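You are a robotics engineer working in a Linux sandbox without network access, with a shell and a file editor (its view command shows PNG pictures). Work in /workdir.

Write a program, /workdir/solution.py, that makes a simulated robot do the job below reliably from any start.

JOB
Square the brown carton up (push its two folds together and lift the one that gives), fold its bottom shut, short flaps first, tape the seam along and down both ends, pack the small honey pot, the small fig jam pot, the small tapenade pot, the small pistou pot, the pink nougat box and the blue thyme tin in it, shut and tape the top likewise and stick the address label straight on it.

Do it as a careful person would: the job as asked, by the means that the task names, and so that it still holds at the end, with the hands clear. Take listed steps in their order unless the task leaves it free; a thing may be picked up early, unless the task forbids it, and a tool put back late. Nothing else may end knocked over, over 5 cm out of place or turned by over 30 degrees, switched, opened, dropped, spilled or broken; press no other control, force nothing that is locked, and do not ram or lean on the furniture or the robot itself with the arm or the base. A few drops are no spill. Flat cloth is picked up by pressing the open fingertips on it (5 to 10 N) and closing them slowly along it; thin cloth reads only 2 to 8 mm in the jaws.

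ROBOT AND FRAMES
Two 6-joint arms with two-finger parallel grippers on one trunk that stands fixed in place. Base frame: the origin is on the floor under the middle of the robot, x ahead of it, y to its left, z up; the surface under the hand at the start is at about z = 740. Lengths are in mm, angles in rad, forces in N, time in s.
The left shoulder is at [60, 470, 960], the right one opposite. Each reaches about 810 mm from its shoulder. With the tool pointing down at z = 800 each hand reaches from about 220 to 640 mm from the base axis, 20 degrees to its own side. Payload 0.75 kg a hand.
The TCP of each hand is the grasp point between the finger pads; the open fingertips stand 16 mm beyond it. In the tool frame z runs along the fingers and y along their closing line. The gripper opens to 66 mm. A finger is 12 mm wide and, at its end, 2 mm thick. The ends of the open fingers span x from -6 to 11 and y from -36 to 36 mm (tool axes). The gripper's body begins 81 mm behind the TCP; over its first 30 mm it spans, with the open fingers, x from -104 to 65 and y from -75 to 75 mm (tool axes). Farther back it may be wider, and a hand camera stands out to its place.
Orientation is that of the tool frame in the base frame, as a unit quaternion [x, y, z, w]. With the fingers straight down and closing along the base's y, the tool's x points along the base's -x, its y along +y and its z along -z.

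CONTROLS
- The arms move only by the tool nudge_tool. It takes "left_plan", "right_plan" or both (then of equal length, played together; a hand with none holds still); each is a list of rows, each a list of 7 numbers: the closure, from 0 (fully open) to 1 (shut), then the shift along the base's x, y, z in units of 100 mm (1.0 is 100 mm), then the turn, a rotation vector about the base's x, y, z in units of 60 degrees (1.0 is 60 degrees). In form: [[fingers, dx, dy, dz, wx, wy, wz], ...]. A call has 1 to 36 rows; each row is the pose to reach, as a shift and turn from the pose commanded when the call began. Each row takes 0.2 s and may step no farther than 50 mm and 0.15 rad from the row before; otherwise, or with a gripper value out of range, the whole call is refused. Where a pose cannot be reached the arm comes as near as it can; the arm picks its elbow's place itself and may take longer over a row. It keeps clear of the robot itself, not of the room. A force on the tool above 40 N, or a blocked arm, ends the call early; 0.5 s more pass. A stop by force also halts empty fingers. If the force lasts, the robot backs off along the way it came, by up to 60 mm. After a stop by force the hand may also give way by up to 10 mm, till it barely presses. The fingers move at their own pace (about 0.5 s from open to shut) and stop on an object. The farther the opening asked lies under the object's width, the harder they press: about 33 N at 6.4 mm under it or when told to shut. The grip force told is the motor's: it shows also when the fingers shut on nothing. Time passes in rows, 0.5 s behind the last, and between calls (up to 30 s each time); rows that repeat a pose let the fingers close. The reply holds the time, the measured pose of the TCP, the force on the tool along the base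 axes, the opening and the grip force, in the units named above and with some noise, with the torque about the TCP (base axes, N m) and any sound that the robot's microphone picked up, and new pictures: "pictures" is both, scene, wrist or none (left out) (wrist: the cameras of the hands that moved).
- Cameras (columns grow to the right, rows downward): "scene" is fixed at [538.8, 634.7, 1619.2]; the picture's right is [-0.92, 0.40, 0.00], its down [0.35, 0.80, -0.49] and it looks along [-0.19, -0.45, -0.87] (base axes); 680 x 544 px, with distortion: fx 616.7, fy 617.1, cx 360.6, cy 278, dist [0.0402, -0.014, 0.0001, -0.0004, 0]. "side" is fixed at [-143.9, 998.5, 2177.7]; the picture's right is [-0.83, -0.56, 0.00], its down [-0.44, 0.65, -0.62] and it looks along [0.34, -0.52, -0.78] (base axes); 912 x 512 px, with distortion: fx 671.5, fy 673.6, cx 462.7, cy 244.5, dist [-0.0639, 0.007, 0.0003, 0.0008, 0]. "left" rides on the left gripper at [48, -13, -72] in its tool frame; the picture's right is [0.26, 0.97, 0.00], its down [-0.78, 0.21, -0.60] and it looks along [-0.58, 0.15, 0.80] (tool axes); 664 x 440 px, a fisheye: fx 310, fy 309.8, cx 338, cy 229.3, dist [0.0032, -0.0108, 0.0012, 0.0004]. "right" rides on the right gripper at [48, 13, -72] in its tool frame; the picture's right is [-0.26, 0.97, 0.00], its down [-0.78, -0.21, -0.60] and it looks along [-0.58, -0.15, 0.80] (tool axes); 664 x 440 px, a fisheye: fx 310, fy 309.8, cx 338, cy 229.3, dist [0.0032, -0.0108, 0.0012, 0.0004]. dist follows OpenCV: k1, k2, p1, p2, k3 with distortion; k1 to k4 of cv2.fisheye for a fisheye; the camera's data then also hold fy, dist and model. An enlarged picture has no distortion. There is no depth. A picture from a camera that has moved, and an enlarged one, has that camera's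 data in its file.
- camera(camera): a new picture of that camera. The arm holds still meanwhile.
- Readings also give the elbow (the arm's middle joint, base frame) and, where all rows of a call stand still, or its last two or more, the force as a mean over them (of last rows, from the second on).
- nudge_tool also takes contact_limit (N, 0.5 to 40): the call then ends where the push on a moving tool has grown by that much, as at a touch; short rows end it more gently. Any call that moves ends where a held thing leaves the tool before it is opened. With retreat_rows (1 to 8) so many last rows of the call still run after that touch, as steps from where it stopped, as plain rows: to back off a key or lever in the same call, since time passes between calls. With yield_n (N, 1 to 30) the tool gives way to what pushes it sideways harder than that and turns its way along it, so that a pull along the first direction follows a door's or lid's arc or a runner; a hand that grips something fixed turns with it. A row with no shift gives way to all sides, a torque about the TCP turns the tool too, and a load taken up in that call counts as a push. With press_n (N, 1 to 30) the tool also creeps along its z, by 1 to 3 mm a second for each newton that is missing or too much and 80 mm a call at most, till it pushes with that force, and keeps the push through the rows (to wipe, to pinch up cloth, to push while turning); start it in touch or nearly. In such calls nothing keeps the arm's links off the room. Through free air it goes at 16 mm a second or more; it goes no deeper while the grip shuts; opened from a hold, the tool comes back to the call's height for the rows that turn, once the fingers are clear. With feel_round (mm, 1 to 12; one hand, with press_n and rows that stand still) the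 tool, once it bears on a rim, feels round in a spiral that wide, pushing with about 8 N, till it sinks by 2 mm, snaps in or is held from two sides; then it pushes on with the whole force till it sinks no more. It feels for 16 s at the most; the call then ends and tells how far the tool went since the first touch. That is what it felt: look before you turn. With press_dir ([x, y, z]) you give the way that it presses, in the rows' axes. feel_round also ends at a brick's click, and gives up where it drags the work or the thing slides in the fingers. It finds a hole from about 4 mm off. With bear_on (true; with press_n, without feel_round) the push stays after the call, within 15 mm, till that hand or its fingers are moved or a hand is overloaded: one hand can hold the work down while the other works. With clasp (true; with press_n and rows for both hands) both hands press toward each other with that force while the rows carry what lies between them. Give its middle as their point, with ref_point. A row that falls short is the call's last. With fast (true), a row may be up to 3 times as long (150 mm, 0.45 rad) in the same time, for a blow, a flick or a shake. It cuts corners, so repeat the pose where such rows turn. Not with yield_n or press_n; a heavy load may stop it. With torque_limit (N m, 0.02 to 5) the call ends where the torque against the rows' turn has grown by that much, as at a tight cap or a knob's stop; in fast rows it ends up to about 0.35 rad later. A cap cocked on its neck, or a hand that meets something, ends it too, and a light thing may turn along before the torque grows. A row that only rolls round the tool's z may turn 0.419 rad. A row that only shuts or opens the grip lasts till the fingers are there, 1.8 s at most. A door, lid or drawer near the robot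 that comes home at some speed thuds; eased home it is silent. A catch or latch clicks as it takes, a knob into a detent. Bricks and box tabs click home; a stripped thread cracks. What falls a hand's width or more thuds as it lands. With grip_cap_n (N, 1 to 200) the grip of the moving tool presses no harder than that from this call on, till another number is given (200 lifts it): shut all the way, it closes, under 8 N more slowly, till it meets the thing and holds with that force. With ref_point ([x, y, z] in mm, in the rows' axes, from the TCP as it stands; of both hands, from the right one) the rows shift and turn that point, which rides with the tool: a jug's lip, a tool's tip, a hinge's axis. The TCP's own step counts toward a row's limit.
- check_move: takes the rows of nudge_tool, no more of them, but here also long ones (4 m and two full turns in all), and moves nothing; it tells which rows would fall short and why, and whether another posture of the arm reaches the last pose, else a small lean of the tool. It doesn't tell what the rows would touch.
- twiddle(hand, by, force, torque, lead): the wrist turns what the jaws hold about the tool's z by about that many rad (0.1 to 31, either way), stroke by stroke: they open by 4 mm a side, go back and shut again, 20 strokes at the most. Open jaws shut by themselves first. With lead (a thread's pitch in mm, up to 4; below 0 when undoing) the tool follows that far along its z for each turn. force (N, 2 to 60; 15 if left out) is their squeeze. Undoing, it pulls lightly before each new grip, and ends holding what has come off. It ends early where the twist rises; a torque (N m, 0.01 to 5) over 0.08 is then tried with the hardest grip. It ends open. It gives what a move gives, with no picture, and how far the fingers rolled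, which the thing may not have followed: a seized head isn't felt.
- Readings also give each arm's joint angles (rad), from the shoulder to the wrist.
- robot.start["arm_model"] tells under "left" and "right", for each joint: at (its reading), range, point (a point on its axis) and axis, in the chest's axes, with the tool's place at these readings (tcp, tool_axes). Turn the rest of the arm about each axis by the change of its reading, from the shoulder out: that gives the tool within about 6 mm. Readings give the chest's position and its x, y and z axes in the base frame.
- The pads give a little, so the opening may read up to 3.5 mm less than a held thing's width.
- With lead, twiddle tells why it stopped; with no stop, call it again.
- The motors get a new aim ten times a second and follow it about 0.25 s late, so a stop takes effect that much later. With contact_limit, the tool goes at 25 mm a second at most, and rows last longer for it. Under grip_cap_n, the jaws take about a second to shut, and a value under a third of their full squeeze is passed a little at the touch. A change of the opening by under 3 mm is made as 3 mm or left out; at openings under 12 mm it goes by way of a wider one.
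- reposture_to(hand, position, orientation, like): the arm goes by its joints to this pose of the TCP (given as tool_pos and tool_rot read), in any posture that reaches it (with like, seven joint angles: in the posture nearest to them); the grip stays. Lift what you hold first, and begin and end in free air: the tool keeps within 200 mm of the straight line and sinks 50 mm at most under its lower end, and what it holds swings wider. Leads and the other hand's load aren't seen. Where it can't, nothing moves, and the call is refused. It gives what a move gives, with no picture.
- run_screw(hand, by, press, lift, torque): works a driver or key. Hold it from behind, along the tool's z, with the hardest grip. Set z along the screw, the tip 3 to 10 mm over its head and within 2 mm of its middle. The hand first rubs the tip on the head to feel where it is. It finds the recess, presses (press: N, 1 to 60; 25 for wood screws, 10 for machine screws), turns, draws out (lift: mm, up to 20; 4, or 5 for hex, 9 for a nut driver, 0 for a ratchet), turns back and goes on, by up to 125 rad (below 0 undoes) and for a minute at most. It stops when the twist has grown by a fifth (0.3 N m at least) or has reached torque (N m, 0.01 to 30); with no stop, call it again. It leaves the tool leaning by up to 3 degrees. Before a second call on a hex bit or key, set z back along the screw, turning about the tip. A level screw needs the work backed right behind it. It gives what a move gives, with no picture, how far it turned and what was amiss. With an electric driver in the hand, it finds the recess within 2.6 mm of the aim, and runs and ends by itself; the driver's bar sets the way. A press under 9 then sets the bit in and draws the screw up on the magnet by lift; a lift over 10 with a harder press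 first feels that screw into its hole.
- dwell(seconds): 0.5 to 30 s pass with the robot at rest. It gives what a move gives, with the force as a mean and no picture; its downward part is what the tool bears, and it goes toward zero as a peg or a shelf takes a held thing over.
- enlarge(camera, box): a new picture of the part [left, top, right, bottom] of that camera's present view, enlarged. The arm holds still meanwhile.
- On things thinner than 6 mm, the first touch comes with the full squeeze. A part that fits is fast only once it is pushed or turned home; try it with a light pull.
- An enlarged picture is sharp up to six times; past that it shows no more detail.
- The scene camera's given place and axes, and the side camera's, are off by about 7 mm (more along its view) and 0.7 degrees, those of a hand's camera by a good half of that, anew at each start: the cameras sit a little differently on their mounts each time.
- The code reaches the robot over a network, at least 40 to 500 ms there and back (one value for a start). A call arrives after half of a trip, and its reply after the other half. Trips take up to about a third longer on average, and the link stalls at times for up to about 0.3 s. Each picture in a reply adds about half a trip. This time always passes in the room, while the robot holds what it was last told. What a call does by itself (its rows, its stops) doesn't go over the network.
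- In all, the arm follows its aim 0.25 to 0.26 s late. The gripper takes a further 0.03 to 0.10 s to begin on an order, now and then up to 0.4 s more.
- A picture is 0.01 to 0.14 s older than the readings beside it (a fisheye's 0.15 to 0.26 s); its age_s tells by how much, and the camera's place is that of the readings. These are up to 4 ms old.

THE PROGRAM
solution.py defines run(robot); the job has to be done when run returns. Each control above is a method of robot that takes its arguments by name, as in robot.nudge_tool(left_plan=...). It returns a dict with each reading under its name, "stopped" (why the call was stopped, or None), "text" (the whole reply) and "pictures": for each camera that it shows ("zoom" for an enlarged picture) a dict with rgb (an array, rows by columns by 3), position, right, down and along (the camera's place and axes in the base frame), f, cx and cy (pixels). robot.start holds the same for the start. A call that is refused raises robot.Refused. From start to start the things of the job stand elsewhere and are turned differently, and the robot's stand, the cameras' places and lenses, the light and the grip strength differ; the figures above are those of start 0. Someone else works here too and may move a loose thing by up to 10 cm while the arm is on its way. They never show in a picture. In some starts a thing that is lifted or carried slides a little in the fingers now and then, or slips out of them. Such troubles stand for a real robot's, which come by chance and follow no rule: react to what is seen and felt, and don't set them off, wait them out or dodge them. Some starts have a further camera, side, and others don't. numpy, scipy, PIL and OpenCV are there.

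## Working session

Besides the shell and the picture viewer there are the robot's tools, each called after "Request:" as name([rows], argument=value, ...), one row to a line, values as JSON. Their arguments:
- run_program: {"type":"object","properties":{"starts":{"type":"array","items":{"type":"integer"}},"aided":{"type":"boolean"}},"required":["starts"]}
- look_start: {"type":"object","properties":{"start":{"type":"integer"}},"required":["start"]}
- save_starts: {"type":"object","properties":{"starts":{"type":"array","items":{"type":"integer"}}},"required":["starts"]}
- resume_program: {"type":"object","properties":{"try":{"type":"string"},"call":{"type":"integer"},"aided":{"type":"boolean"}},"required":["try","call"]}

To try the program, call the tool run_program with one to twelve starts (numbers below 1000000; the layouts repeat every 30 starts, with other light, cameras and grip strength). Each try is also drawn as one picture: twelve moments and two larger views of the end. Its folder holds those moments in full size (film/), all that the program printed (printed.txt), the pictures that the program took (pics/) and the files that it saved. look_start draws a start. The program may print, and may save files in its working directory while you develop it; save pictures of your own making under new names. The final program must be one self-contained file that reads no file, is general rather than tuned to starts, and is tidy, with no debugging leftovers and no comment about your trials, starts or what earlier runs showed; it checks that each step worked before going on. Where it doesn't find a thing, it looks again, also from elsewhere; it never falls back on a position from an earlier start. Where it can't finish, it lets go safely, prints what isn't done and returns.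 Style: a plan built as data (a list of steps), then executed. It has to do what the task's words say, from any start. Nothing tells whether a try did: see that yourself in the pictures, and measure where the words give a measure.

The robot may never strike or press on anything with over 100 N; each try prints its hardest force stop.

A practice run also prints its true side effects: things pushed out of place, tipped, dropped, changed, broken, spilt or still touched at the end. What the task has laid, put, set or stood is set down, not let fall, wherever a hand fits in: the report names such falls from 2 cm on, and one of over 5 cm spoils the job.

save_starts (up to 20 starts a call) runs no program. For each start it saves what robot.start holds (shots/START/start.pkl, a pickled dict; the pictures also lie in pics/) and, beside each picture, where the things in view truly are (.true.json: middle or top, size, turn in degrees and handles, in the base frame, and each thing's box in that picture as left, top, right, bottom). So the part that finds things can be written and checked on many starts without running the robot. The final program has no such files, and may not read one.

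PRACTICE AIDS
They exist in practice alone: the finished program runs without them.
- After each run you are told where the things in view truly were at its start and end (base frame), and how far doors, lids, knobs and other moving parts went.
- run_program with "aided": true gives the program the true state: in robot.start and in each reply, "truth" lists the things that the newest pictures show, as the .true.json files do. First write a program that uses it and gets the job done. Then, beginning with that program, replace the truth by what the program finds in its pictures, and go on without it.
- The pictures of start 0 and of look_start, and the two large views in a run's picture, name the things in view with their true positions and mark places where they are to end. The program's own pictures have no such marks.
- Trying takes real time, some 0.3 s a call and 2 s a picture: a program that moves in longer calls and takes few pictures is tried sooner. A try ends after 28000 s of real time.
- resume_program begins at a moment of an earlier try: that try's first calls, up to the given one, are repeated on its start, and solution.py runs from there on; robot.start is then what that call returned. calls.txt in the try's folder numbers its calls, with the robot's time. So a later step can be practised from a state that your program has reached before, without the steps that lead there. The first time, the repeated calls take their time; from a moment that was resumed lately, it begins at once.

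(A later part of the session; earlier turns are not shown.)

```bash
cd /workdir && cat lib/d_things.py lib/e_sight.py lib/z_dev.py
```

```text
# ---------------------------------------------------------------- the carton and the tape gun

LONG, WIDE, FLAP, CARD = 105.0, 95.0, 96.0, 3.5  # half length and half width between the creases, flap length, card
RIM, SHORT_RIM = 45.5, 42.0  # creases of the long and the short flaps, from the walls' middle


def flap_axes(name, angle):
    """A flap of the upper end in the carton's frame: middle of its crease, and axes (along the crease, along the flap, outward)."""
    out = {'far': X, 'near': -X, 'left': Y, 'right': -Y}[name]
    crease = out * (LONG if out[0] else WIDE) + Z * (SHORT_RIM if out[0] else RIM)
    along, face = Z * cos(angle) - out * sin(angle), out * cos(angle) + Z * sin(angle)
    return crease, np.column_stack([np.cross(along, face), along, face])


class Carton:
    """The squared carton: the middle of its walls, its axes (x along the seam, z to the end that is worked on), its flaps' angles."""

    def __init__(self, middle, axes, upper=(0, 0, 0, 0), lower=0):
        self.middle, self.axes, self.lower = middle, axes, lower
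        self.flaps = dict(zip(('far', 'near', 'left', 'right'), upper))

    def at(self, *p):
        return self.middle + self.axes @ vec(*p)

    def flap(self, name, angle=None):
        crease, axes = flap_axes(name, self.flaps[name] if angle is None else angle)
        return self.at(*crease), self.axes @ axes

    def boxes(self):
        down = RIM + (CARD if self.lower else FLAP)
        parts = [box((-LONG - 2, -WIDE - 2, -down), (LONG + 2, WIDE + 2, RIM), self.middle, self.axes)]
        for name in self.flaps:
            half = (WIDE if name in ('far', 'near') else LONG) - 4
            parts.append(box((-half, 0, -2), (half, FLAP, 2), *self.flap(name)))
        return parts


def tube_panels(origin, axes, angle):
    """The carton's walls and flaps as it lies on its front wall, opened by an angle; x runs from its bottom to its top."""
    side = 2 * WIDE * vec(0, -cos(angle), sin(angle))
    a, b = vec(0, LONG, CARD), vec(0, -LONG, CARD)
    corners, parts = [a, b, b + side, a + side, a], []
    for k, (a, b) in enumerate(zip(corners, corners[1:])):
        A = axes @ np.column_stack([X, unit(b - a), np.cross(X, unit(b - a))])
        middle, half, rim = origin + axes @ (a + b) / 2 + A[:, 2] * CARD / 2, norm(b - a) / 2, (RIM, SHORT_RIM)[k % 2]
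        parts.append((middle, A, vec(rim, half, CARD / 2)))
        parts += [(middle + A[:, 0] * s * (rim + FLAP / 2), A, vec(FLAP / 2, half - 4, CARD / 2)) for s in (-1, 1)]
    return parts


# The gun's frame: origin in the roller's middle, x from the handle to the roller, y to the blade's side, z up as it lies.
GUN_BOXES = [box((-162, 3, -25), (-52, 113, 29)), box((-295, 21, -16), (-167, 46, 16)), box((-178, 10, -29), (-60, 66, -26)),
             box((-60, -8, -29), (12, 27, 25))]
GUN_HOLD = vec(-188, 33.5, -5)
_ring = np.array([[cos(a), sin(a), 0] for a in range(0, 360, 10)])
GUN_RIM = np.vstack([_ring * 55 + vec(-107, 58, w) for w in (-25, 25)] + [_ring * 12 + w * Z for w in (-27, 25)]
                    + [[(-178, 74, -29), (-178, 18, -29), (-10, -4, -29), (-12, 25.5, 25), (-12, 25.5, -27)]]
                    + [[(-295, v, w) for v in (21, 46) for w in (-16, 16)]])
DOWN = aim(-Z, -X)



# ---------------------------------------------------------------- pictures from the hands' cameras

def cast(origin, rays, boxes):
    """How far each ray goes until it meets one of the boxes."""
    best = np.full(len(rays), np.inf)
    for middle, axes, half in boxes:
        o, d = (origin - middle) @ axes, rays @ axes + 1e-9
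        a, b = (-half - o) / d, (half - o) / d
        enter, leave = np.minimum(a, b).max(1), np.maximum(a, b).min(1)
        best = np.where((enter < leave) & (enter > 0), np.minimum(enter, best), best)
    return best


def sample(image, uv):
    flat = uv.reshape(-1, 1, 2).astype(np.float32)
    parts = [cv2.remap(image, flat[k:k + 30000], None, cv2.INTER_LINEAR) for k in range(0, len(flat), 30000)]
    return np.concatenate(parts).reshape(uv.shape[:-1] + image.shape[2:])


class View:
    """A fisheye picture, the joint readings that go with it, and which of its pixels the robot does not hide."""

    def __init__(self, arm, other, picture):
        self.arm, self.q = arm, arm.q
        p, R = arm.read_pose(arm.q)
        self.mount = R.T @ (picture['position'] - p), R.T @ np.array([picture[k] for k in ('right', 'down', 'along')]).T
        self.focus, self.centre, self.dist = vec(picture['f'], picture['fy']), vec(picture['cx'], picture['cy']), picture['dist']
        self.rgb = cv2.GaussianBlur(picture['rgb'].astype(np.float32), (0, 0), .7)
        self.camera = self.pose()
        rows, columns = self.rgb.shape[:2]
        uv = np.stack(np.meshgrid(np.arange(1.5, columns, 4), np.arange(1.5, rows, 4)), -1)
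        p, R = arm.pose()
        fingers = [(p + R @ c, R, half + 1.5) for name, (c, _, half) in hand_boxes(arm.side, arm.gap).items() if 'finger' in name]
        clear = np.isinf(cast(self.camera[0], self.rays(uv.reshape(-1, 2)), fingers + other.boxes())).reshape(uv.shape[:2])
        clear &= norm(uv - self.centre) < 1.04 * self.focus[0]
        self.free = cv2.resize(clear.astype(np.float32), (columns, rows), interpolation=cv2.INTER_NEAREST)

    def pose(self, errors=None):
        e = self.arm.errors if errors is None else errors
        p, R = self.arm.pose(self.q, e)
        return p + R @ (self.mount[0] + e[12:15]), R @ expm(np.radians(e[15:18])) @ self.mount[1]

    def stretch(self, angle):
        return 1 + sum(k * np.minimum(angle, 1.3) ** (2 * n + 2) for n, k in enumerate(self.dist))

    def project(self, points, camera=None):
        origin, axes = camera or self.camera
        d = (points - origin) @ axes
        r = norm(d[..., :2]) + 1e-9
        angle = np.arctan2(r, d[..., 2])
        return self.centre + self.focus * d[..., :2] * (angle * self.stretch(angle) / r)[..., None]

    def rays(self, uv):
        xy = (uv - self.centre) / self.focus
        r = angle = norm(xy) + 1e-9
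        for _ in range(5):
            angle = r / self.stretch(angle)
        return np.column_stack([xy * (np.sin(angle) / r)[:, None], np.cos(angle)]) @ self.camera[1].T

    def across(self, points, along, out):
        """Where edge points lie in the picture, and the unit steps across their edges there, toward out."""
        uv = self.project(points)
        step = unit(self.project(points + along) - uv)[:, ::-1] * [1, -1]
        return uv, step * np.sign(((self.project(points + out) - uv) * step).sum(1))[:, None]

    def trace(self, uv, step, like, reach):
        """For each expected edge point: how far along its step a thing of this likeness ends, or nan."""
        s = np.arange(-reach - 4, reach + 5)
        line = uv[:, None] + step[:, None] * s[:, None]
        rgb, free = sample(self.rgb, line), sample(self.free, line) > .99
        alike = like(rgb)
        change = np.pad(norm(rgb[:, 2:] - rgb[:, :-2]), ((0, 0), (1, 1)))
        inside, outside = (alike[:, :-8] + alike[:, 1:-7]) / 2, (alike[:, 8:] + alike[:, 7:-1]) / 2
        strength = change[:, 4:-4] * inside * np.clip(1.05 + 2 / reach - outside, 0, 1) * free[:, :-8] * free[:, 8:]
        best, rows = (strength * (1 - .4 * (s[4:-4] / reach) ** 2)).argmax(1), np.arange(len(uv))
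        near = best[:, None] + 4 + np.arange(-2, 3)
        weight = change[rows[:, None], near] ** 3 + 1e-6
        return np.where(strength[rows, best] > 12, (weight * s[near]).sum(1) / weight.sum(1), np.nan)


def ramp(x, low, high):
    return np.clip((x - low) / (high - low), 0, 1)


def tints(rgb):
    """Red over green and green over blue as shares of the brightness, and the brightness."""
    r, g, b = np.moveaxis(rgb, -1, 0)
    return (r - g) / (r + g + b + 30), (g - b) / (r + g + b + 30), (r + g + b) / 3


def brown(rgb):
    warm, yellow, light = tints(rgb)
    return ramp(warm, -.02, 0) * ramp(warm + yellow, .04, .08) * ramp(light, 20, 35)


def dark(rgb):
    return ramp(rgb.max(-1), 150, 70)


def polygon(corners, step=10, closed=True):
    """Edge points of a level polygon that runs counterclockwise: places, directions along and outward."""
    corners, parts = np.array(corners, float), []
    for a, b in zip(corners, np.roll(corners, -1, 0)[:None if closed else -1]):
        if norm(b - a) > 12:
            t = np.linspace(4, norm(b - a) - 4, int(norm(b - a) / step) + 2)[:, None]
            parts.append(np.stack([a + t * unit(b - a), 0 * t + unit(b - a), 0 * t + np.cross(unit(b - a), Z)]))
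    return np.concatenate(parts, 1)


def moved(edges, place):
    """Edges of a thing at a place (x, y, heading)."""
    out = edges @ rot(Z, place[2]).T
    out[0, :, :2] += place[:2]
    return out


def refine(x, spread, measure, reaches, centre=None):
    """Robust Gauss-Newton. measure(x, reach) looks for edges and gives their misfit as a function of x."""
    x, centre = np.array(x, float), np.array(x if centre is None else centre, float)
    for reach in reaches:
        misfit = measure(x, reach)
        r = misfit(x)
        J = np.array([(misfit(x + d) - r) / .01 for d in np.diag(.01 * spread)]).T
        step = np.zeros(len(x))
        for scale in np.maximum(.7, reach / vec(2, 3, 4, 6, 6, 6)):
            W = J.T / (1 + ((r + J @ step) / scale) ** 2) / (4 + scale ** 2)
            step = -np.linalg.solve(W @ J + np.eye(len(x)), W @ r + (x - centre) / spread)
        x = x + step * spread
    return x


def search(views, edges, like, place, span, width):
    """The place (x, y, heading) within a span of the given one at which a thing's outline best parts its colour from the rest."""
    radius = norm(edges[0, :, :2]).max()
    edges, steps = edges[:, ::edges.shape[1] // 70 + 1], vec(1, 1, np.degrees(1 / radius)) * width * .7
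    grid = [np.linspace(-s, s, 2 * int(np.ceil(s / d)) + 1) + p for p, s, d in zip(place, span, steps)]
    shifts = np.stack(np.meshgrid(grid[0], grid[1], 0), -1).reshape(-1, 1, 3)
    scores = np.zeros((len(grid[2]), len(shifts)))
    for view in views:
        blur = width * view.focus[0] / norm(view.camera[0] - vec(*place[:2], edges[0, :, 2].mean())) / 2.5
        image = cv2.GaussianBlur((like(view.rgb) - .5) * view.free, (0, 0), blur)
        for k, turn in enumerate(grid[2]):
            points, _, out = edges @ rot(Z, turn).T
            for sign in (1, -1):
                scores[k] += sign * sample(image, view.project(points - sign * width * out + shifts)).mean(1) / len(views)
    k, n = np.unravel_index(scores.argmax(), scores.shape)
    return vec(*shifts[n, 0, :2], grid[2][k]), scores[k, n]

import pickle, time
np.set_printoptions(precision=1, suppress=True, linewidth=200)
V = vec
CAL3 = {'left': V(-.11, .74, -.38, -.08, -1.45, 8.16, -8.3, -.7, 1.0, .18, -.44, 0, 5, 2.15, 1.08, -.02, -.12, -.08),
        'right': V(.57, .99, -1.15, -1.31, 2.01, -.45, 3.8, -1.7, 1.5, .21, .13, .02, 1.6, 3.25, -.64, -.05, 0, 0)}
class Dev(Rig):
    def __init__(s, robot):
        s.n = 0; s.log = {}; s.m = {}; s.touch = ()
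        Rig.__init__(s, robot)
        if STATE and 'arms' in STATE:
            for h in HANDS: s.arms[h].__dict__.update(STATE['arms'][h])
            s.things.update(STATE['things']); s.m = STATE['m']; s.n = STATE['n']; s.note({})
        else:
            for h, a in s.arms.items(): a.errors = CAL3[h].copy(); a.goal = a.pose()
            s.things.update(goods=[box((279, 303, 740), (419, 515, 790))], feeder=[box((437, -325, 740), (585, -205, 817))], gun=[box((286, -463, 740), (594, -337, 798))])
            if STATE:
                s.m = STATE['m']; s.n = STATE['n']
                for h, a in s.arms.items(): a.command = STATE['cmd'][h]; a.goal = STATE['aim'][h]; a.grip = STATE['grip'][h]; a.sense = STATE['sense'][h]; a.load = STATE['load'][h]
    def call(s, name, **k):
        r = Rig.call(s, name, **k); s.n += 1
        extra = [l for l in r['text'].split('\n') if l and not l.startswith(('stops so far', 'stopped in', 'clock', 'left_', 'right_', 'chest', 'left joints', 'right joints'))]
        if extra and name not in ('camera', 'enlarge'): print(f'   #{s.n}', extra)
        if r['stopped']: print(f'   #{s.n} STOPPED', r['stopped'][:110])
        return r
    def save(s, name=None):
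        s.log[s.n] = pickle.dumps(dict(seen=s.last.get('truth'), arms={h: a.__dict__ for h, a in s.arms.items()}, things=s.things, m=s.m, n=s.n))
        pickle.dump(s.log, open('states.pkl', 'wb'))
        if name: print('SAVED', name, s.n)
    def go(s, **k): r = Rig.go(s, **k); s.save(); return r
    def travel(s, h, *p, **k):
        t = time.process_time(); n = s.n; Q = s.arms[h].follow(p, s.arms[h].posture_for(p)); Rig.travel(s, h, *p, **k); s.save()
        if DRY: print('DRY travel', h, s.n - n, 'legs %.1fs' % (time.process_time() - t), np.degrees(Q[[0, -1]]).round().astype(int).tolist())
    def watch(s, rows):
        if not DRY: return
        Qs = {h: s.arms[h].follow(rows[h], s.arms[h].q) for h in rows}
        for h, Q in Qs.items():
            a = s.arms[h]; gap = 66 * (1 - rows[h][-1][2]); w = {}
            if ((Q < LIMITS[:, 0] + .03) | (Q > LIMITS[:, 1] - .03)).any() or abs(Q[:, 4]).min() < .25 or Q[:, 2].min() < .72 or abs(np.diff(Q, axis=0, prepend=a.q[None])).max() > .5: print('DRY LIMIT', s.n, h, np.degrees(Q[[0, -1]]).round().tolist())
            for name, bs in s.things.items():
                for k, d in enumerate(a.room(Q, bs, gap).min(0)):
                    if d < 4: w[f'{name}{k}'] = round(d)
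            o = OTHER[h]; d = min(a.room(Q[k:k + 1], s.arms[o].boxes(Qs[o][k] if o in Qs else None), gap).min() for k in range(0, len(Q)))
            if d < 15: w['arm'] = round(d)
            if w: print('DRY near', s.n + 1, h, w)
    def cam(s, c): return s.call('camera', camera=c)['pictures'][c]
    def zoom(s, c, b):
        w, h = {'scene': (680, 544), 'side': (912, 512)}.get(c, (664, 440)); return s.call('enlarge', camera=c, box=[int(np.clip(x, 0, m)) for x, m in zip(b, (w, h, w, h))])['pictures']['zoom']
    def shot(s, c, p, size=200):
        pic = CAMS[c]; d = V(*p) - pic['position']; l = d @ np.array([pic['right'], pic['down'], pic['along']]).T
        u = l[:2] / l[2] * pic['f'] + (pic['cx'], pic['cy']); r = size * pic['f'] / norm(d)
        s.zoom(c, [u[0] - r, u[1] - r * .7, u[0] + r, u[1] + r * .7]); s.save()
    def truth(s): return {t['name']: t for t in (s.last['truth']['things'] if isinstance(s.last['truth'], dict) else s.last['truth'])}
    def P(s, tag='', c=None):
        if c: s.cam(c)
        T = s.truth(); k = T.get('brown carton', {})
        print(f'#{s.n} {tag}', *[s.lag(h).round().astype(int) for h in HANDS], k.get('centre'), k.get('yaw'), k.get('tilt'), ' '.join(sorted(n.split()[3][0].upper() + n.split()[2][0] + '=%.0f' % t['now'] for n, t in T.items() if 'now' in t and 'carton' in n and len(n.split()) > 3 and abs(t['now']) > .9)).replace('.0', '')); s.save()
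    def force(s, h): return V(*s.last[h + '_ft_force'])
```

```bash
cd /workdir && cat t12.py vv.py off.py mk2.sh dry2.py exp/e34.py
```

```text
# finger edge lines
from vv import *
np.set_printoptions(precision=2,suppress=True)
Vs=[]
for s in range(30):
    S=pickle.load(open(f'shots/{s}/start.pkl','rb')); A={h:Arm(h) for h in HANDS}
    for h,a in A.items(): a.q=a.read_joints(V(*S[h+'_tool_pos']),Rotation.from_quat(S[h+'_tool_rot']).as_matrix(),V(0,0,0,0,1,0)); a.gap=66
    for h in HANDS: v=View(A[h],A[OTHER[h]],S['pictures'][h]); v.free[:]=1; v.raw=S['pictures'][h]['rgb']; Vs.append(v)
def lines(g):
    out=[]
    for s in(-1,1):
        for (a,b),o in (((V(g[0],g[1],12),V(g[2],g[3],-14)),V(-1,-1,0)),((V(g[4],g[5],12),V(g[6],g[7],-14)),V(1,1,0))):
            t=np.linspace(0,1,14)[:,None]; out.append(np.stack([a+(b-a)*t,unit(b-a)+0*t,o+0*t])*[1,s,1])
    return np.concatenate(out,1)
g=V(-3.5,33.3,-13,35.6,10,36.6,15,47); M=np.zeros((60,6))
def cam(v,m): return v.mount[0]+m[:3],expm(np.radians(m[3:]))@v.mount[1]
sp=V(2.3,2.3,2.3,.25,.25,.25)
for it in range(4):
    E=lines(g); H=np.eye(8)*.02; b=np.zeros(8); R=[]
    for i,v in enumerate(Vs):
        def measure(x,reach):
            v.camera=cam(v,x); uv,st=v.across(*E); d=v.trace(uv,st,dark,reach); ok=np.isfinite(d); tg=uv+st*d[:,None]
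            return lambda x,E=E:((v.project(E[0],cam(v,x))-tg)*st).sum(1)[ok]
        M[i]=refine(M[i],sp,measure,(25,12,6,3) if it==0 else (6,3),np.zeros(6)); f=measure(M[i],3); r=f(M[i]); w=1/(1+(r/.7)**2); R.append(np.median(abs(r)))
        J=np.array([(f(M[i]+d)-r)/.01 for d in np.diag(.01*sp)]).T; K=np.array([(f(M[i],lines(g+d))-r)/.01 for d in np.eye(8)*.01]).T
        JK=np.c_[J,K]; W=JK.T*w/1; A_=W@JK+np.diag([1]*6+[0]*8); B=W@r+np.r_[M[i]/sp,np.zeros(8)]
        Ai=np.linalg.inv(A_[:6,:6]); H+=A_[6:,6:]-A_[6:,:6]@Ai@A_[:6,6:]; b+=B[6:]-A_[6:,:6]@Ai@B[:6]
    print(g,np.median(R),np.max(R),M.mean(0),M.std(0)); g=g-np.linalg.solve(H,b)
print(M[6],M[7]); ims=[]
for i in (6,7,13,18,30,37): v=Vs[i]; ims.append(dots(bgr(v,0),v.project(lines(g)[0],cam(v,M[i])))[100:380,100:560])
show(ims,3)
from off import *
from mont import mont
def load_views(run,s):
    L=pickle.load(open('runs/%03d_start%d/views.pkl'%(run,s),'rb')); A={h:Arm(h) for h in HANDS}; out=[]
    for d in L:
        for h in HANDS:
            A[h].q=d['q'][h]; A[h].gap=d['gap'][h]; A[h].grip=1-min(d['gap'][h],66)/66
            if 'errors' in d: A[h].errors=d['errors'][h].copy(); A[h].cargo=d['cargo'][h]
        pic={**d['pic'],'rgb':cv2.imdecode(d['pic']['rgb'],1)}; v=View(A[d['h']],A[OTHER[d['h']]],pic); v.raw=pic['rgb']; v.tag=d['tag']; v.truth=d['truth']; v.d=d; out.append(v)
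    return out,A
def bgr(v,mask=True):
    im=v.raw[...,::-1].copy()
    if mask: im[cv2.morphologyEx(v.free,cv2.MORPH_GRADIENT,np.ones((2,2)))>0]=(255,0,255)
    return im
def dots(im,uv,col=(0,0,255),r=1):
    for p in uv:
        if np.isfinite(p).all() and abs(p).max()<5000: cv2.circle(im,tuple(np.round(p*16).astype(int)),int(16*r),col,-1,cv2.LINE_AA,4)
    return im
def show(ims,cols,scale=1,labels=None): cv2.imwrite('/workdir/v/a.png',mont(ims,cols,scale,labels))
if os.path.exists('/workdir/v/a.png'): os.remove('/workdir/v/a.png')
# offline kinematics: lib + true layouts
import glob,json,pickle,sys,os,time
exec(''.join(open(f).read() for f in sorted(glob.glob('/workdir/lib/[a-y]_*.py'))))
V=vec; np.set_printoptions(precision=1,suppress=True,linewidth=200)
def layout(s):
    T={}
    for f in glob.glob(f'/workdir/shots/{s}/pics/*.true.json'):
        for t in json.load(open(f))['things']: T[t['name']]=t
    return T
def world(s):
    L=layout(s); w={'table': [box((150, -1000, 600), (1100, 1000, TABLE))],'stand': [box((-200, -620, 700), (165, 620, 833))]}
    w['goods']=[(V(*t['centre']),rot(Z,t['yaw']),V(*t['size'])/2) for n,t in L.items() if n.startswith(('small','pink','blue'))]
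    t=L['address label']; R=rot(Z,t['yaw']+90); o=V(*t['centre'])
    w['feeder']=[box((-32,-60,-75),(88,60,1),o,R),box((-55,-46,-2),(55,46,1),o,R)]
    return w
ARMS={h:Arm(h) for h in HANDS}
def clear(h,poses,w,gap=None,q=None):
    a=ARMS[h]; a.q=V(0,0,1.5,0,1,0); Q=a.follow(poses,a.posture_for(poses))
    return {n:int(a.room(Q,b,gap).min()) for n,b in w.items()},Q
#!/bin/bash
# mk2.sh exp.py [run call] [start]
cd /workdir; cat lib/[a-y]_*.py lib/z_dev.py > solution.py
python3 - "$2" "$3" "${4:-3}" >> solution.py <<'P'
import sys,pickle,glob
print('DRY=False')
if not sys.argv[1]: print('STATE=None')
else:
    d=glob.glob('runs/%03d_start%s'%(int(sys.argv[1]),sys.argv[3]))[0]; n=int(sys.argv[2])
    print('STATE=pickle.loads(%r)'%pickle.load(open(d+'/states.pkl','rb'))[n])
s=pickle.load(open(f'shots/{int(sys.argv[3])%30}/start.pkl','rb'))
print('CAMS=pickle.loads(%r)'%pickle.dumps({c:{k:v for k,v in s['pictures'][c].items() if k!='rgb'} for c in('scene','side') if c in s['pictures']}))
P
cat "$1" >> solution.py
python3 dry2.py ${4:-3}
# dry run of solution.py on a kinematic mock
import os,sys,pickle,io,contextlib
src=open('solution.py').read(); os.makedirs('/tmp/dry',exist_ok=True); SN=int(sys.argv[1]) if len(sys.argv)>1 else 3; s0=pickle.load(open(f'shots/{SN%30}/start.pkl','rb')); import glob,json; LAY={t['name']:t for f in glob.glob(f'shots/{SN%30}/pics/*.true.json') for t in json.load(open(f))['things']}; os.chdir('/tmp/dry')
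exec(compile(src,'/workdir/solution.py','exec')); DRY=True
class Mock:
    Refused=ValueError
    def __init__(m):
        m.start=dict(s0); S=STATE or {}; m.start['truth']=S.get('seen') or list(LAY.values()); m.t=0; m.a={h:Arm(h) for h in HANDS}
        if 'arms' in S: m.c={h:S['arms'][h]['command'] for h in HANDS}; near={h:S['arms'][h]['q'] for h in HANDS}
        elif S: m.c=dict(S['cmd']); near=S.get('joints',{h:V(0,0,0,0,1,0) for h in HANDS})
        else: m.c={h:(V(*s0[h+'_tool_pos']),Rotation.from_quat(s0[h+'_tool_rot']).as_matrix()) for h in HANDS}; near={h:V(0,0,0,0,1,0) for h in HANDS}
        m.q={h:m.a[h].read_joints(*m.c[h],near[h]) for h in HANDS}; m.g={h:66 for h in HANDS}; m.start.update(m.r())
    def r(m,**k):
        o={'stopped':None,'text':'','clock':m.t,'truth':m.start['truth'],'pictures':{**s0['pictures'],'zoom':s0['pictures']['scene']}}
        for h in HANDS:
            q=2*m.q[h]-m.a[h].lead(m.q[h]); p,R=m.a[h].read_pose(q)
            o.update({h+'_tool_pos':p,h+'_tool_rot':Rotation.from_matrix(R).as_quat(),h+'_joint angles':np.insert(q,2,0),h+'_ft_force':[0,0,0],h+'_ft_torque':[0,0,0],h+'_finger_gap':m.g[h],h+'_grasp_force':0})
        return o
    def nudge_tool(m,**k):
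        for h in HANDS:
            if h+'_plan' in k:
                p,R=m.c[h]
                for w in k[h+'_plan']:
                    c=(p+100*V(*w[1:4]),expm(np.radians(60)*V(*w[4:]))@R)
                    if norm(c[0]-m.c[h][0])>50 or norm(logm(c[1]@m.c[h][1].T))>.15: print('DRY REFUSED row too long',h,c[0])
                    m.c[h]=c; m.q[h]=m.a[h].read_joints(*m.c[h],m.q[h]); m.g[h]=66*(1-w[0])
        m.t+=.7+.2*len(k.get('left_plan') or k['right_plan']); return m.r()
    def reposture_to(m,hand,position,orientation,like):
        m.c[hand]=(V(*position),Rotation.from_quat(orientation).as_matrix()); m.q[hand]=m.a[hand].read_joints(*m.c[hand],np.delete(like,2)); m.t+=3; return m.r()
    def __getattr__(m,n): return lambda **k:m.r()
b=io.StringIO()
try:
    with contextlib.redirect_stdout(b): M=Mock(); run(M)
    print('dry ok, %.0f s'%M.t)
except Exception:
    import traceback; print(traceback.format_exc()[-900:])
print('\n'.join(l[l.find('DRY')+4:][:170] for l in b.getvalue().split('\n') if 'DRY' in l)[:4500])
def run(robot):
    g=Dev(robot); L=[]
    for a in g.arms.values(): a.errors=np.zeros(18); a.goal=a.pose()
    g.things={'table':[box((150,-1000,600),(1100,1000,830))],'stand':g.things['stand'],'card':[box((620,-400,740),(900,400,1020))]}
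    T=g.truth(); k=T['brown carton']; c=V(*k['centre'])+rot(Z,k['yaw'])@V(95,0,0)
    def snap(h,tag,pic=None):
        if pic is None: g.call('dwell',seconds=.5); pic=g.cam(h)
        L.append(dict(h=h,tag=tag,pic={**pic,'rgb':cv2.imencode('.png',pic['rgb'])[1]},q={x:g.arms[x].q for x in HANDS},gap={x:g.arms[x].gap for x in HANDS},truth=g.truth()))
        pickle.dump(L,open('views.pkl','wb'))
    def pose_for(h,c,az,el,d,roll):
        s=SIDE[h]; u=V(cos(el)*cos(az),s*cos(el)*sin(az),sin(el)); R=aim(-u,Z)@rot(Z,roll*s)@rot(Y,24); return c+u*d-R@V(48,0,-72),R
    def visit(h,c,x,br,tag):
        a=g.arms[h]; w=pose_for(h,c,*x)
        try: g.travel(h,w,wrist=br)
        except (Trouble,robot.Refused) as e: print('DRY no',h,x,e); return
        snap(h,tag)
    for h in HANDS: snap(h,'start',robot.start['pictures'][h])
    for h in ('right','left'):
        for x,br in (((140,55,260,150),0),((200,35,390,90),0),((110,40,340,120),0),((120,45,390,15),0),((130,35,410,-105),1),((80,35,400,-75),1),((90,40,390,165),1)): visit(h,c,x,br,'cal')
        for x,br in (((130,65,300,0),0),((160,62,300,180),0),((100,50,280,-140),0)): visit(h,c,x,br,'val')
        t=V(400,400,770) if h=='left' else V(470,-350,790)
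        for x in ((180,80,290,180),(180,72,300,90),(100,70,300,180)): visit(h,t,x,0,'side')
```

```bash
cd /workdir && cat exp/h3.py && echo ------- && cat exp/e30.py && echo ---- && cat exp/e29.py
```

```text
def mark(g,k,**f): k.flaps.update(f); g.things['carton']=k.boxes()
def top_short(g,k):
    def H(h,a,off=3,s=65):
        name='far' if h=='left' else 'near'; o,A=k.flap(name,a); out=k.flap(name,0)[1][:,2]; side=k.axes[:,1]*SIDE[h]
        t=np.interp(a,[0,60,112],[0,8,8] if h=='left' else [35,38,32]); lean=np.interp(a,[0,45,80],[25,18,7] if h=='left' else [20,15,7]); e=np.interp(a,[0,45,80],[20,10,-7] if h=='left' else [-20,-10,-7])
        up=cos(t)*(cos(lean)*Z+sin(lean)*side)+sin(t)*out
        return tip_at(o+s*A[:,1]+off*A[:,2]+e*side,aim(-up,-out),1,(9 if a<t+45 else 4,0,16))
    B=lambda *a:{h:H(h,*a) for h in HANDS}; W=lambda A,*o:{h:[H(h,a,*o) for a in A] for h in HANDS}
    for h in HANDS: g.go(**{h:(None,None,1)}); g.travel(h,H(h,0,14,105 if h=='left' else 80),*W((0,60,112))[h])
    g.things.pop('carton')
    g.go(**B(0,14),step=10); g.P()
    for A in((0,15,30),(45,60,75),(90,100),(112,)): g.go(**W(A),step=8,hold=1); g.P()
    g.go(**W((100,90,75,60,48)),step=10); g.P(); g.go(**B(40,25,85)); mark(g,k,far=58,near=58); g.P()
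def long_flaps(g,k,tilt,most,flip):
    c=k.at(0,0,RIM); Q=k.axes; P=g.P
    H=lambda z,y=-22: tip_at(c+Q@V(0,y-max(0,z-65)*.5,z),Q@rot(X,max(0,z-50)*.3)@aim(-Z,-Y),0)
    g.go(right=(None,None,0)); g.travel('right',H(120),H(0)); g.go(right=[H(90),H(65)]); g.go(right=H(-10),step=10); P(); mark(g,k,far=96,near=96)
    R0=aim(sin(tilt)*X-cos(tilt)*Z,flip*Z)
    def Rp(h,a,back=0,grip=1):
        o,A=k.flap(h,a); R=Q@rot(X,a*SIDE[h])@R0; return tip_at(o+70*A[:,1]-78*Q[:,0]-back*R[:,2],R,grip,(3.5,0,16))
    g.travel('left',Rp('left',0,65),*[Rp('left',a) for a in(0,40,most)])
    g.go(left=[Rp('left',0,55,.5),Rp('left',0,0,.5)]); g.go(left=Rp('left',0),hold=2); print('gap',g.arms['left'].gap)
    g.go(left=[Rp('left',a) for a in np.linspace(0,most,6)[1:]],step=10); P(); rest=.58*(most-9)
    g.go(left=[Rp('left',a) for a in(most-15,rest)],step=10); g.go(left=Rp('left',rest,0,.6),hold=2); mark(g,k,left=rest); g.go(left=Rp('left',rest,65,.6)); P()
    L=lambda y,z,x=-10: tip_at(c+Q@V(x,y,z),Q@aim(-sin(60)*Y-cos(60)*Z,Z),0)
    g.travel('left',L(130,110),L(60,70),L(-15,0))
    g.go(right=[H(5),H(65),H(90),H(120)]); P()
    g.travel('right',Rp('right',0,65),*[Rp('right',a) for a in(0,40,most)])
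    g.go(right=[Rp('right',0,55,.5),Rp('right',0,0,.5)]); g.go(right=Rp('right',0),hold=2); print('gap',g.arms['right'].gap)
    g.go(right=[Rp('right',a) for a in np.linspace(0,most,6)[1:]],step=10); P(); mark(g,k,right=most); z=FLAP*cos(most)
    g.go(left=[L(85,100,15),L(55,z+32,15)]); P()
    g.go(left=[L(20,z+18,15),L(-25,z+12,15)],step=10); P()
    g.go(left=L(-25,z-4,15),step=8); P()
    g.go(right=Rp('right',most,0,.85),hold=2); g.go(right=[Rp('right',most,38,.85),(Rp('right',most,38)[0]+V(-8,-25,50),None)]); P()
    for z in (0,-10): g.go(left=L(-15,z,15),step=5,hold=1); P()
    mark(g,k,left=90,right=90,far=90,near=90)

GRIP=aim(-cos(20)*Z-sin(20)*X,-X); GUN_HOLD=V(-198,33.5,-5); GO=V(581.5,-450.5,769)
held=lambda o,G,grip=None:(o+G@GUN_HOLD,G@GRIP,grip)
def GW(th,ph,yaw,dz=0,dy=0,dx=-10):
    G=rot(Z,yaw)@rot(Y,ph)@rot(X,th); z=740-(GUN_RIM@G.T)[:,2].min()+dz
    return held(V(GO[0]+dx,GO[1]+dy,z),G)
ROLL=[(0,0,0),(8,3,0),(16,6,0),(30,10,-3),(45,15,-6),(60,22,-10),(70,30,-14)]
def take_gun(g):
    p,R,_=held(GO,EYE3); g.travel('right',(p+90*Z,R),(p,R)); g.things.pop('gun')
    g.go(right=[(p+50*Z,R,.3),(p,R,.3)],step=15); g.go(right=(p,R,1),hold=3)
    a=g.arms['right']; a.cargo=(np.vstack([box_skin(b) for b in GUN_BOXES])-GUN_HOLD)@GRIP
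    g.go(right=[GW(*r) for r in ROLL[1:]],step=10,turn=4); a.load=(.4,GRIP.T@V(85,15,-3))
    g.go(right=GW(75,35,-14,100),step=10,hold=2)
def put_gun(g):
    a=g.arms['right']
    g.go(right=[GW(85,40,-5,200,200),GW(75,35,-14,100),GW(70,30,-14,25)],step=15)
    g.go(right=GW(70,30,-14),step=6); a.load=None
    g.go(right=[GW(*r) for r in ROLL[-2::-1]],step=10,turn=4)
    g.go(right=(None,None,.3),hold=2); a.cargo=np.zeros((0,3)); g.shift('right',90*Z)
    g.things['gun']=[(GO+c_,R_,h_) for c_,R_,h_ in GUN_BOXES]
def tape(g,k,near=38,down=50,dy=-6):
    TOP=RIM+2; END=LONG+2; c=k.at(0,0,RIM); P=g.P
    def T(x,z,ph,fx=0,fz=0,slid=0):
        G=k.axes@rot(Y,ph)@rot(X,90); r=-G@(GUN_HOLD-slid*X); F=k.axes@V(fx,0,fz); M=np.cross(r,F)/1000
        t=(M+np.cross(G@V(85,15,0),3.9*Z)/1000)@G[:,2]; th=4*t
        return k.at(x,dy,z)-r,G@rot(Z,th)@GRIP,None,np.r_[F,M]
    RL=aim(-sin(60)*Y-cos(60)*Z,Z)
    L=lambda y,z,x=-10,f=0,fx=0: (*tip_at(c+V(x,y,z),RL,0),V(fx,0,-f,0,0,0))
    g.go(left=[L(-15,3,15,2),L(-15,3,-10,2),L(-15,3,-10,18,2)],step=8); g.P()
    g.go(right=[T(END+40,TOP+40,70),T(END+22,TOP-45,100)],step=20,turn=4)
    g.go(right=[T(END+12,TOP-45,100),T(END+12,TOP-45,100,-6)],step=5,turn=3)
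    for z in(-25,-5): g.go(right=T(END+12,TOP+z,100,-6),step=5)
    g.go(right=[T(END-2,TOP-5,100),T(END-10,TOP+22,100)],step=5,turn=3); P()
    g.go(right=[T(END-14,TOP+12,100),T(END-16,TOP+12,100,0,-8)],step=4)
    g.go(right=T(60,TOP+12,100,-1,-8),step=6)
    g.go(left=[L(-15,10),L(10,14),L(58,14,0),L(58,3,0,14)],step=8); g.P()
    g.go(right=T(-93,TOP+12,100,-1,-8),step=8)
    g.go(right=[T(-93,TOP+13,100),T(-93,TOP+14,70),T(-93,TOP+14,near)],step=10,turn=5,left=L(58,3,0,20,-2))
    g.go(right=[T(-112,TOP+14,near),T(-125,TOP+3,near),T(-125,TOP-10,near)],step=5)
    g.go(right=[T(-119,TOP-10,near),T(-119,TOP-10,near,6)],step=5,turn=3)
    for z in(-30,-down): g.go(right=T(-119,TOP+z,near,6),step=5)
    for x,ph,f in ((-119,48,4),(-121,56,4),(-124,64,4)): g.go(right=T(x,TOP-down,ph,f),step=8,turn=4)
    g.go(right=[T(-150,TOP-down+5,64),T(-170,TOP+40,64)],step=8,turn=4); P()
    g.go(left=[(None,None,0,NO_PUSH),L(100,55)])
-------
def tip_plan(k,middle,axes,contact,across):
    """carton k goes to (middle, axes); contact in its frame; across = unit vector in its frame toward the left hand"""
    half=abs(across@V(LONG,WIDE,0))+1; a0=k.axes@across; a1=axes@across; yaw=wrap(heading(a1)-heading(a0))
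    turn=np.degrees(logm(rot(Z,-yaw)@axes@k.axes.T)@a0)
    corners=np.vstack([box_skin(b,500) for b in Carton(np.zeros(3),EYE3,k.flaps.values(),k.lower).boxes()])
    end=max((k.axes,axes),key=lambda A:abs(A[2,2])); eye=-Z*np.sign(end[2,2])
    def H(t,up=0,out=0,f=0):
        A=rot(Z,yaw*t)@rot(a0,turn*t)@k.axes; m=k.middle+(middle-k.middle)*t; m[2]=TABLE+up-(corners@A[2]).min()
        a=A@across; p=m+A@contact; x=A@eye; b=11*x[2]
        return dict(left=(*tip_at(p+(half+out)*a,aim(-cos(b)*a-sin(b)*x,x),0,(3.5,0,16)),np.r_[-f*a,0,0,0]),
                    right=(*tip_at(p-(half+out)*a,aim(cos(11)*a-sin(11)*Z,-Z),1,(3.5,0,16)),np.r_[f*a,0,0,0]))
    return H
def tip(g,k,middle,axes,contact,across,f=10):
    H=tip_plan(k,middle,axes,contact,across); way=[H(0,0,0,f)]+[H(t,15,0,f) for t in np.linspace(0,1,10)]+[H(1,0,0,f)]
    g.things['carton']=k.boxes()
    for h in HANDS: g.go(**{h:(None,None,way[0][h][2])}); g.travel(h,H(0,15,25)[h],*[w[h] for w in way])
    g.things.pop('carton')
    g.go(**H(0,0,3),step=10); g.go(**way[0]); g.P('clasp')
    for part in (way[1:2],way[2:7],way[7:11],way[11:]): g.go(**{h:[w[h] for w in part] for h in HANDS},step=12,turn=5); g.P()
    g.go(**H(1)); g.go(**H(1,15,25),step=10); g.P('off')
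    k.middle,k.axes=H(1)['right'][0]*0+middle,axes; g.things['carton']=k.boxes()
def shove(g,k,h,to,yaw=0,z=20):
    s=SIDE[h]; y0=heading(k.axes[:,0]); m0=k.middle.copy()
    def H(t,out=0,up=0):
        A=rot(Z,y0+(yaw-y0)*min(1,2*t)); m=m0+(V(*to,m0[2])-m0)*t
        return tip_at(m+A@V(0,s*(WIDE+CARD+out),z+up),A@aim(V(0,-s*cos(30),-sin(30)),-Z),0,(-2,0,16))
    g.go(**{h:(None,None,0)}); g.travel(h,H(0,25,25),H(0),H(1)); g.things.pop('carton')
    g.go(**{h:[H(0,5),H(.25),H(.5),H(1)]},step=10); g.P('shoved'); g.go(**{h:H(1,25,25)})
    k.middle,k.axes=V(*to,m0[2]),rot(Z,yaw); g.things['carton']=k.boxes()
SIZES={'pink nougat box':(70,40,28),'blue thyme tin':(62,45,34)}
SLOTS=[('small honey pot',65,-31,[(342,21,-8)]),('small fig jam pot',65,31,[(30,24,4)]),('small tapenade pot',7,-33,[(150,-18,12)]),('small pistou pot',7,33,[(210,-18,-12)]),('pink nougat box',-62,-27,[(180,9,12),(0,-30,-10)]),('blue thyme tin',-62,27,[(180,9,-12),(0,-30,10)])]
def run(robot):
    g=Dev(robot); a=g.arms['left']; seen={}
    k=Carton(V(398,26.5,787),rot(Z,1),(0,0,0,0),90); g.things['carton']=k.boxes(); g.things.pop('goods')
    G={'small honey pot':(395,328),'small fig jam pot':(307,326),'small tapenade pot':(393,410),'small pistou pot':(305,408),'pink nougat box':(392,492),'blue thyme tin':(304,490)}
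    shape=lambda n,p,yaw:box(-V(*SIZES.get(n,(44,44,42)))*(.5,.5,0),V(*SIZES.get(n,(44,44,42)))*(.5,.5,1),p,rot(Z,yaw))
    for n,p in G.items(): g.things[n]=[shape(n,V(*p,748),91)]
    g.travel('left',tip_at(V(350,330,960),DOWN))
    shove(g,k,'right',(398,75))
    def see():
        g.cam('scene'); T=g.truth()
        if 'brown carton back wall' in T and not DRY:
            f,b=V(*T['brown carton']['centre']),V(*T['brown carton back wall']['centre']); k.middle=(f+b)/2; k.axes=rot(Z,T['brown carton']['yaw']+.8); g.things['carton']=k.boxes(); print('carton',k.middle,T['brown carton']['yaw'])
    def T(n):
        t=g.truth().get(n,{}); return t.get('centre'),t.get('yaw'),t.get('tilt')
    g.save('station')
    for n,x,y,opts in SLOTS:
        see()
        size=SIZES.get(n,(49,49,42)); hold=V(14*(n in SIZES),0,size[2]-18); gap=lambda more:max(0,1-(size[1]+more)/66)
        W=lambda p,A,Rg,up=0:tip_at(p+A@hold+up*Z,A@Rg,None,(3.5,0,16))
        p0=V(*G[n],748); p1=k.at(x,y,-39.5); g.things.pop(n); u1=np.clip((p0[1]-270)/(p0[1]-p1[1]),0,.5)
        def way(A,Rg): return [W(p0,A,Rg,60),W(p0,A,Rg),W(p0,A,Rg,60)]+[W(p0+(p1-p0)*t,rot(Z,wrap(heading(k.axes[:,0])-heading(A[:,0]))*t)@A,Rg,205) for t in np.linspace(u1,1,4)]+[W(p1,k.axes,Rg)]
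        def score(o):
            try: w=way(*o[:2]); Q=a.follow(w,a.posture_for(w))
            except Trouble: return -99
            return -(np.maximum(0,.5-V(np.minimum(Q-LIMITS[:,0],LIMITS[:,1]-Q).min(),abs(Q[:,4]).min(),Q[:,2].min()-.5,1.6-abs(np.diff(Q,axis=0)).max(),a.room(Q[1:2],g.obstacles('left'),66).min()/20))**2).sum()-abs(wrap(heading(o[0][:,0])))/20000-.03*o[2]
        o=max(((rot(Z,t),rot(Z,yaw)@aim(-Z,X)@rot(Y,pitch)@rot(X,side),i) for i,(yaw,pitch,side) in enumerate(opts) for t in ((91,271) if n in SIZES else range(0,360,20))),key=score); A,Rg,_=o; w=way(A,Rg); print('DRY',n,heading(A[:,0]),o[2],score(o))
        g.go(left=(None,None,gap(17))); g.travel('left',*w)
        g.go(left=W(p0,A,Rg,30),step=15); g.settle('left'); g.go(left=w[1],step=8)
        g.go(left=(None,None,1),hold=5,limits=dict(grip_cap_n=12)); print(n,'gap',a.gap,g.last['left_grasp_force'],T(n))
        a.cargo=(box_skin(shape(n,p0,heading(A[:,0])),15)-w[1][0])@w[1][1]; a.load=(.1,V(0,0,16))
        P=(a.skin(a.joints(*w[-1][:2],a.q)[None],size[1]+8)[0]-k.middle)@k.axes; P=P[P[:,2]<RIM+FLAP]; via=-k.axes@((P.min(0)+P.max(0))/2*(1,1,0)); print('DRY via',via)
        Wk=lambda p,up=0:W(p,k.axes,Rg,up)
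        g.go(left=[*w[2:6],Wk(p1+via,205)],step=25); print('  up',T(n),a.gap); g.settle('left')
        g.go(left=[Wk(p1+via,56),Wk(p1,50),Wk(p1,10)],step=12); g.go(left=Wk(p1),step=4); print('  down',g.lag('left'),T(n),'want',p1)
        a.cargo=np.zeros((0,3)); a.load=None
        g.go(left=(None,None,gap(9)),hold=3)
        g.go(left=[Wk(p1,40),Wk(p1+via,56),Wk(p1+via,205)],step=15); g.P(str(T(n)))
    g.cam('left'); g.shot('scene',k.middle,200); g.go(left=(None,None),limits=dict(grip_cap_n=200)); see(); g.m['k']=k.__dict__; g.save('packed')
----
def tip_plan(k,middle,axes,contact,across):
    """carton k goes to (middle, axes); contact in its frame; across = unit vector in its frame toward the left hand"""
    half=abs(across@V(LONG,WIDE,0))+1; a0=k.axes@across; a1=axes@across; yaw=wrap(heading(a1)-heading(a0))
    turn=np.degrees(logm(rot(Z,-yaw)@axes@k.axes.T)@a0)
    corners=np.vstack([box_skin(b,500) for b in Carton(np.zeros(3),EYE3,k.flaps.values(),k.lower).boxes()])
    end=max((k.axes,axes),key=lambda A:abs(A[2,2])); eye=-Z*np.sign(end[2,2])
    def H(t,up=0,out=0,f=0):
        A=rot(Z,yaw*t)@rot(a0,turn*t)@k.axes; m=k.middle+(middle-k.middle)*t; m[2]=TABLE+up-(corners@A[2]).min()
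        a=A@across; p=m+A@contact; x=A@eye; b=11*x[2]
        return dict(left=(*tip_at(p+(half+out)*a,aim(-cos(b)*a-sin(b)*x,x),0,(3.5,0,16)),np.r_[-f*a,0,0,0]),
                    right=(*tip_at(p-(half+out)*a,aim(cos(11)*a-sin(11)*Z,-Z),1,(3.5,0,16)),np.r_[f*a,0,0,0]))
    return H
def tip(g,k,middle,axes,contact,across,f=10):
    H=tip_plan(k,middle,axes,contact,across); way=[H(0,0,0,f)]+[H(t,15,0,f) for t in np.linspace(0,1,10)]+[H(1,0,0,f)]
    g.things['carton']=k.boxes()
    for h in HANDS: g.go(**{h:(None,None,way[0][h][2])}); g.travel(h,H(0,15,25)[h],*[w[h] for w in way])
    g.things.pop('carton')
    g.go(**H(0,0,3),step=10); g.go(**way[0]); g.P('clasp')
    for part in (way[1:2],way[2:7],way[7:11],way[11:]): g.go(**{h:[w[h] for w in part] for h in HANDS},step=12,turn=5); g.P()
    g.go(**H(1)); g.go(**H(1,15,25),step=10); g.P('off')
    k.middle,k.axes=H(1)['right'][0]*0+middle,axes; g.things['carton']=k.boxes()
def run(robot):
    g=Dev(robot)
    k=Carton(V(401.5,-45,881),rot(Z,-1)@rot(Y,180),(0,0,0,0),90)
    tip(g,k,V(390,0,847),rot(Y,90),V(-40,0,-15),Y); g.save('lying'); g.shot('scene',k.middle,200)
    tip(g,k,V(392,28,789),EYE3,V(-45,0,30),Y); g.shot('scene',k.middle,200); g.save('upright')
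```

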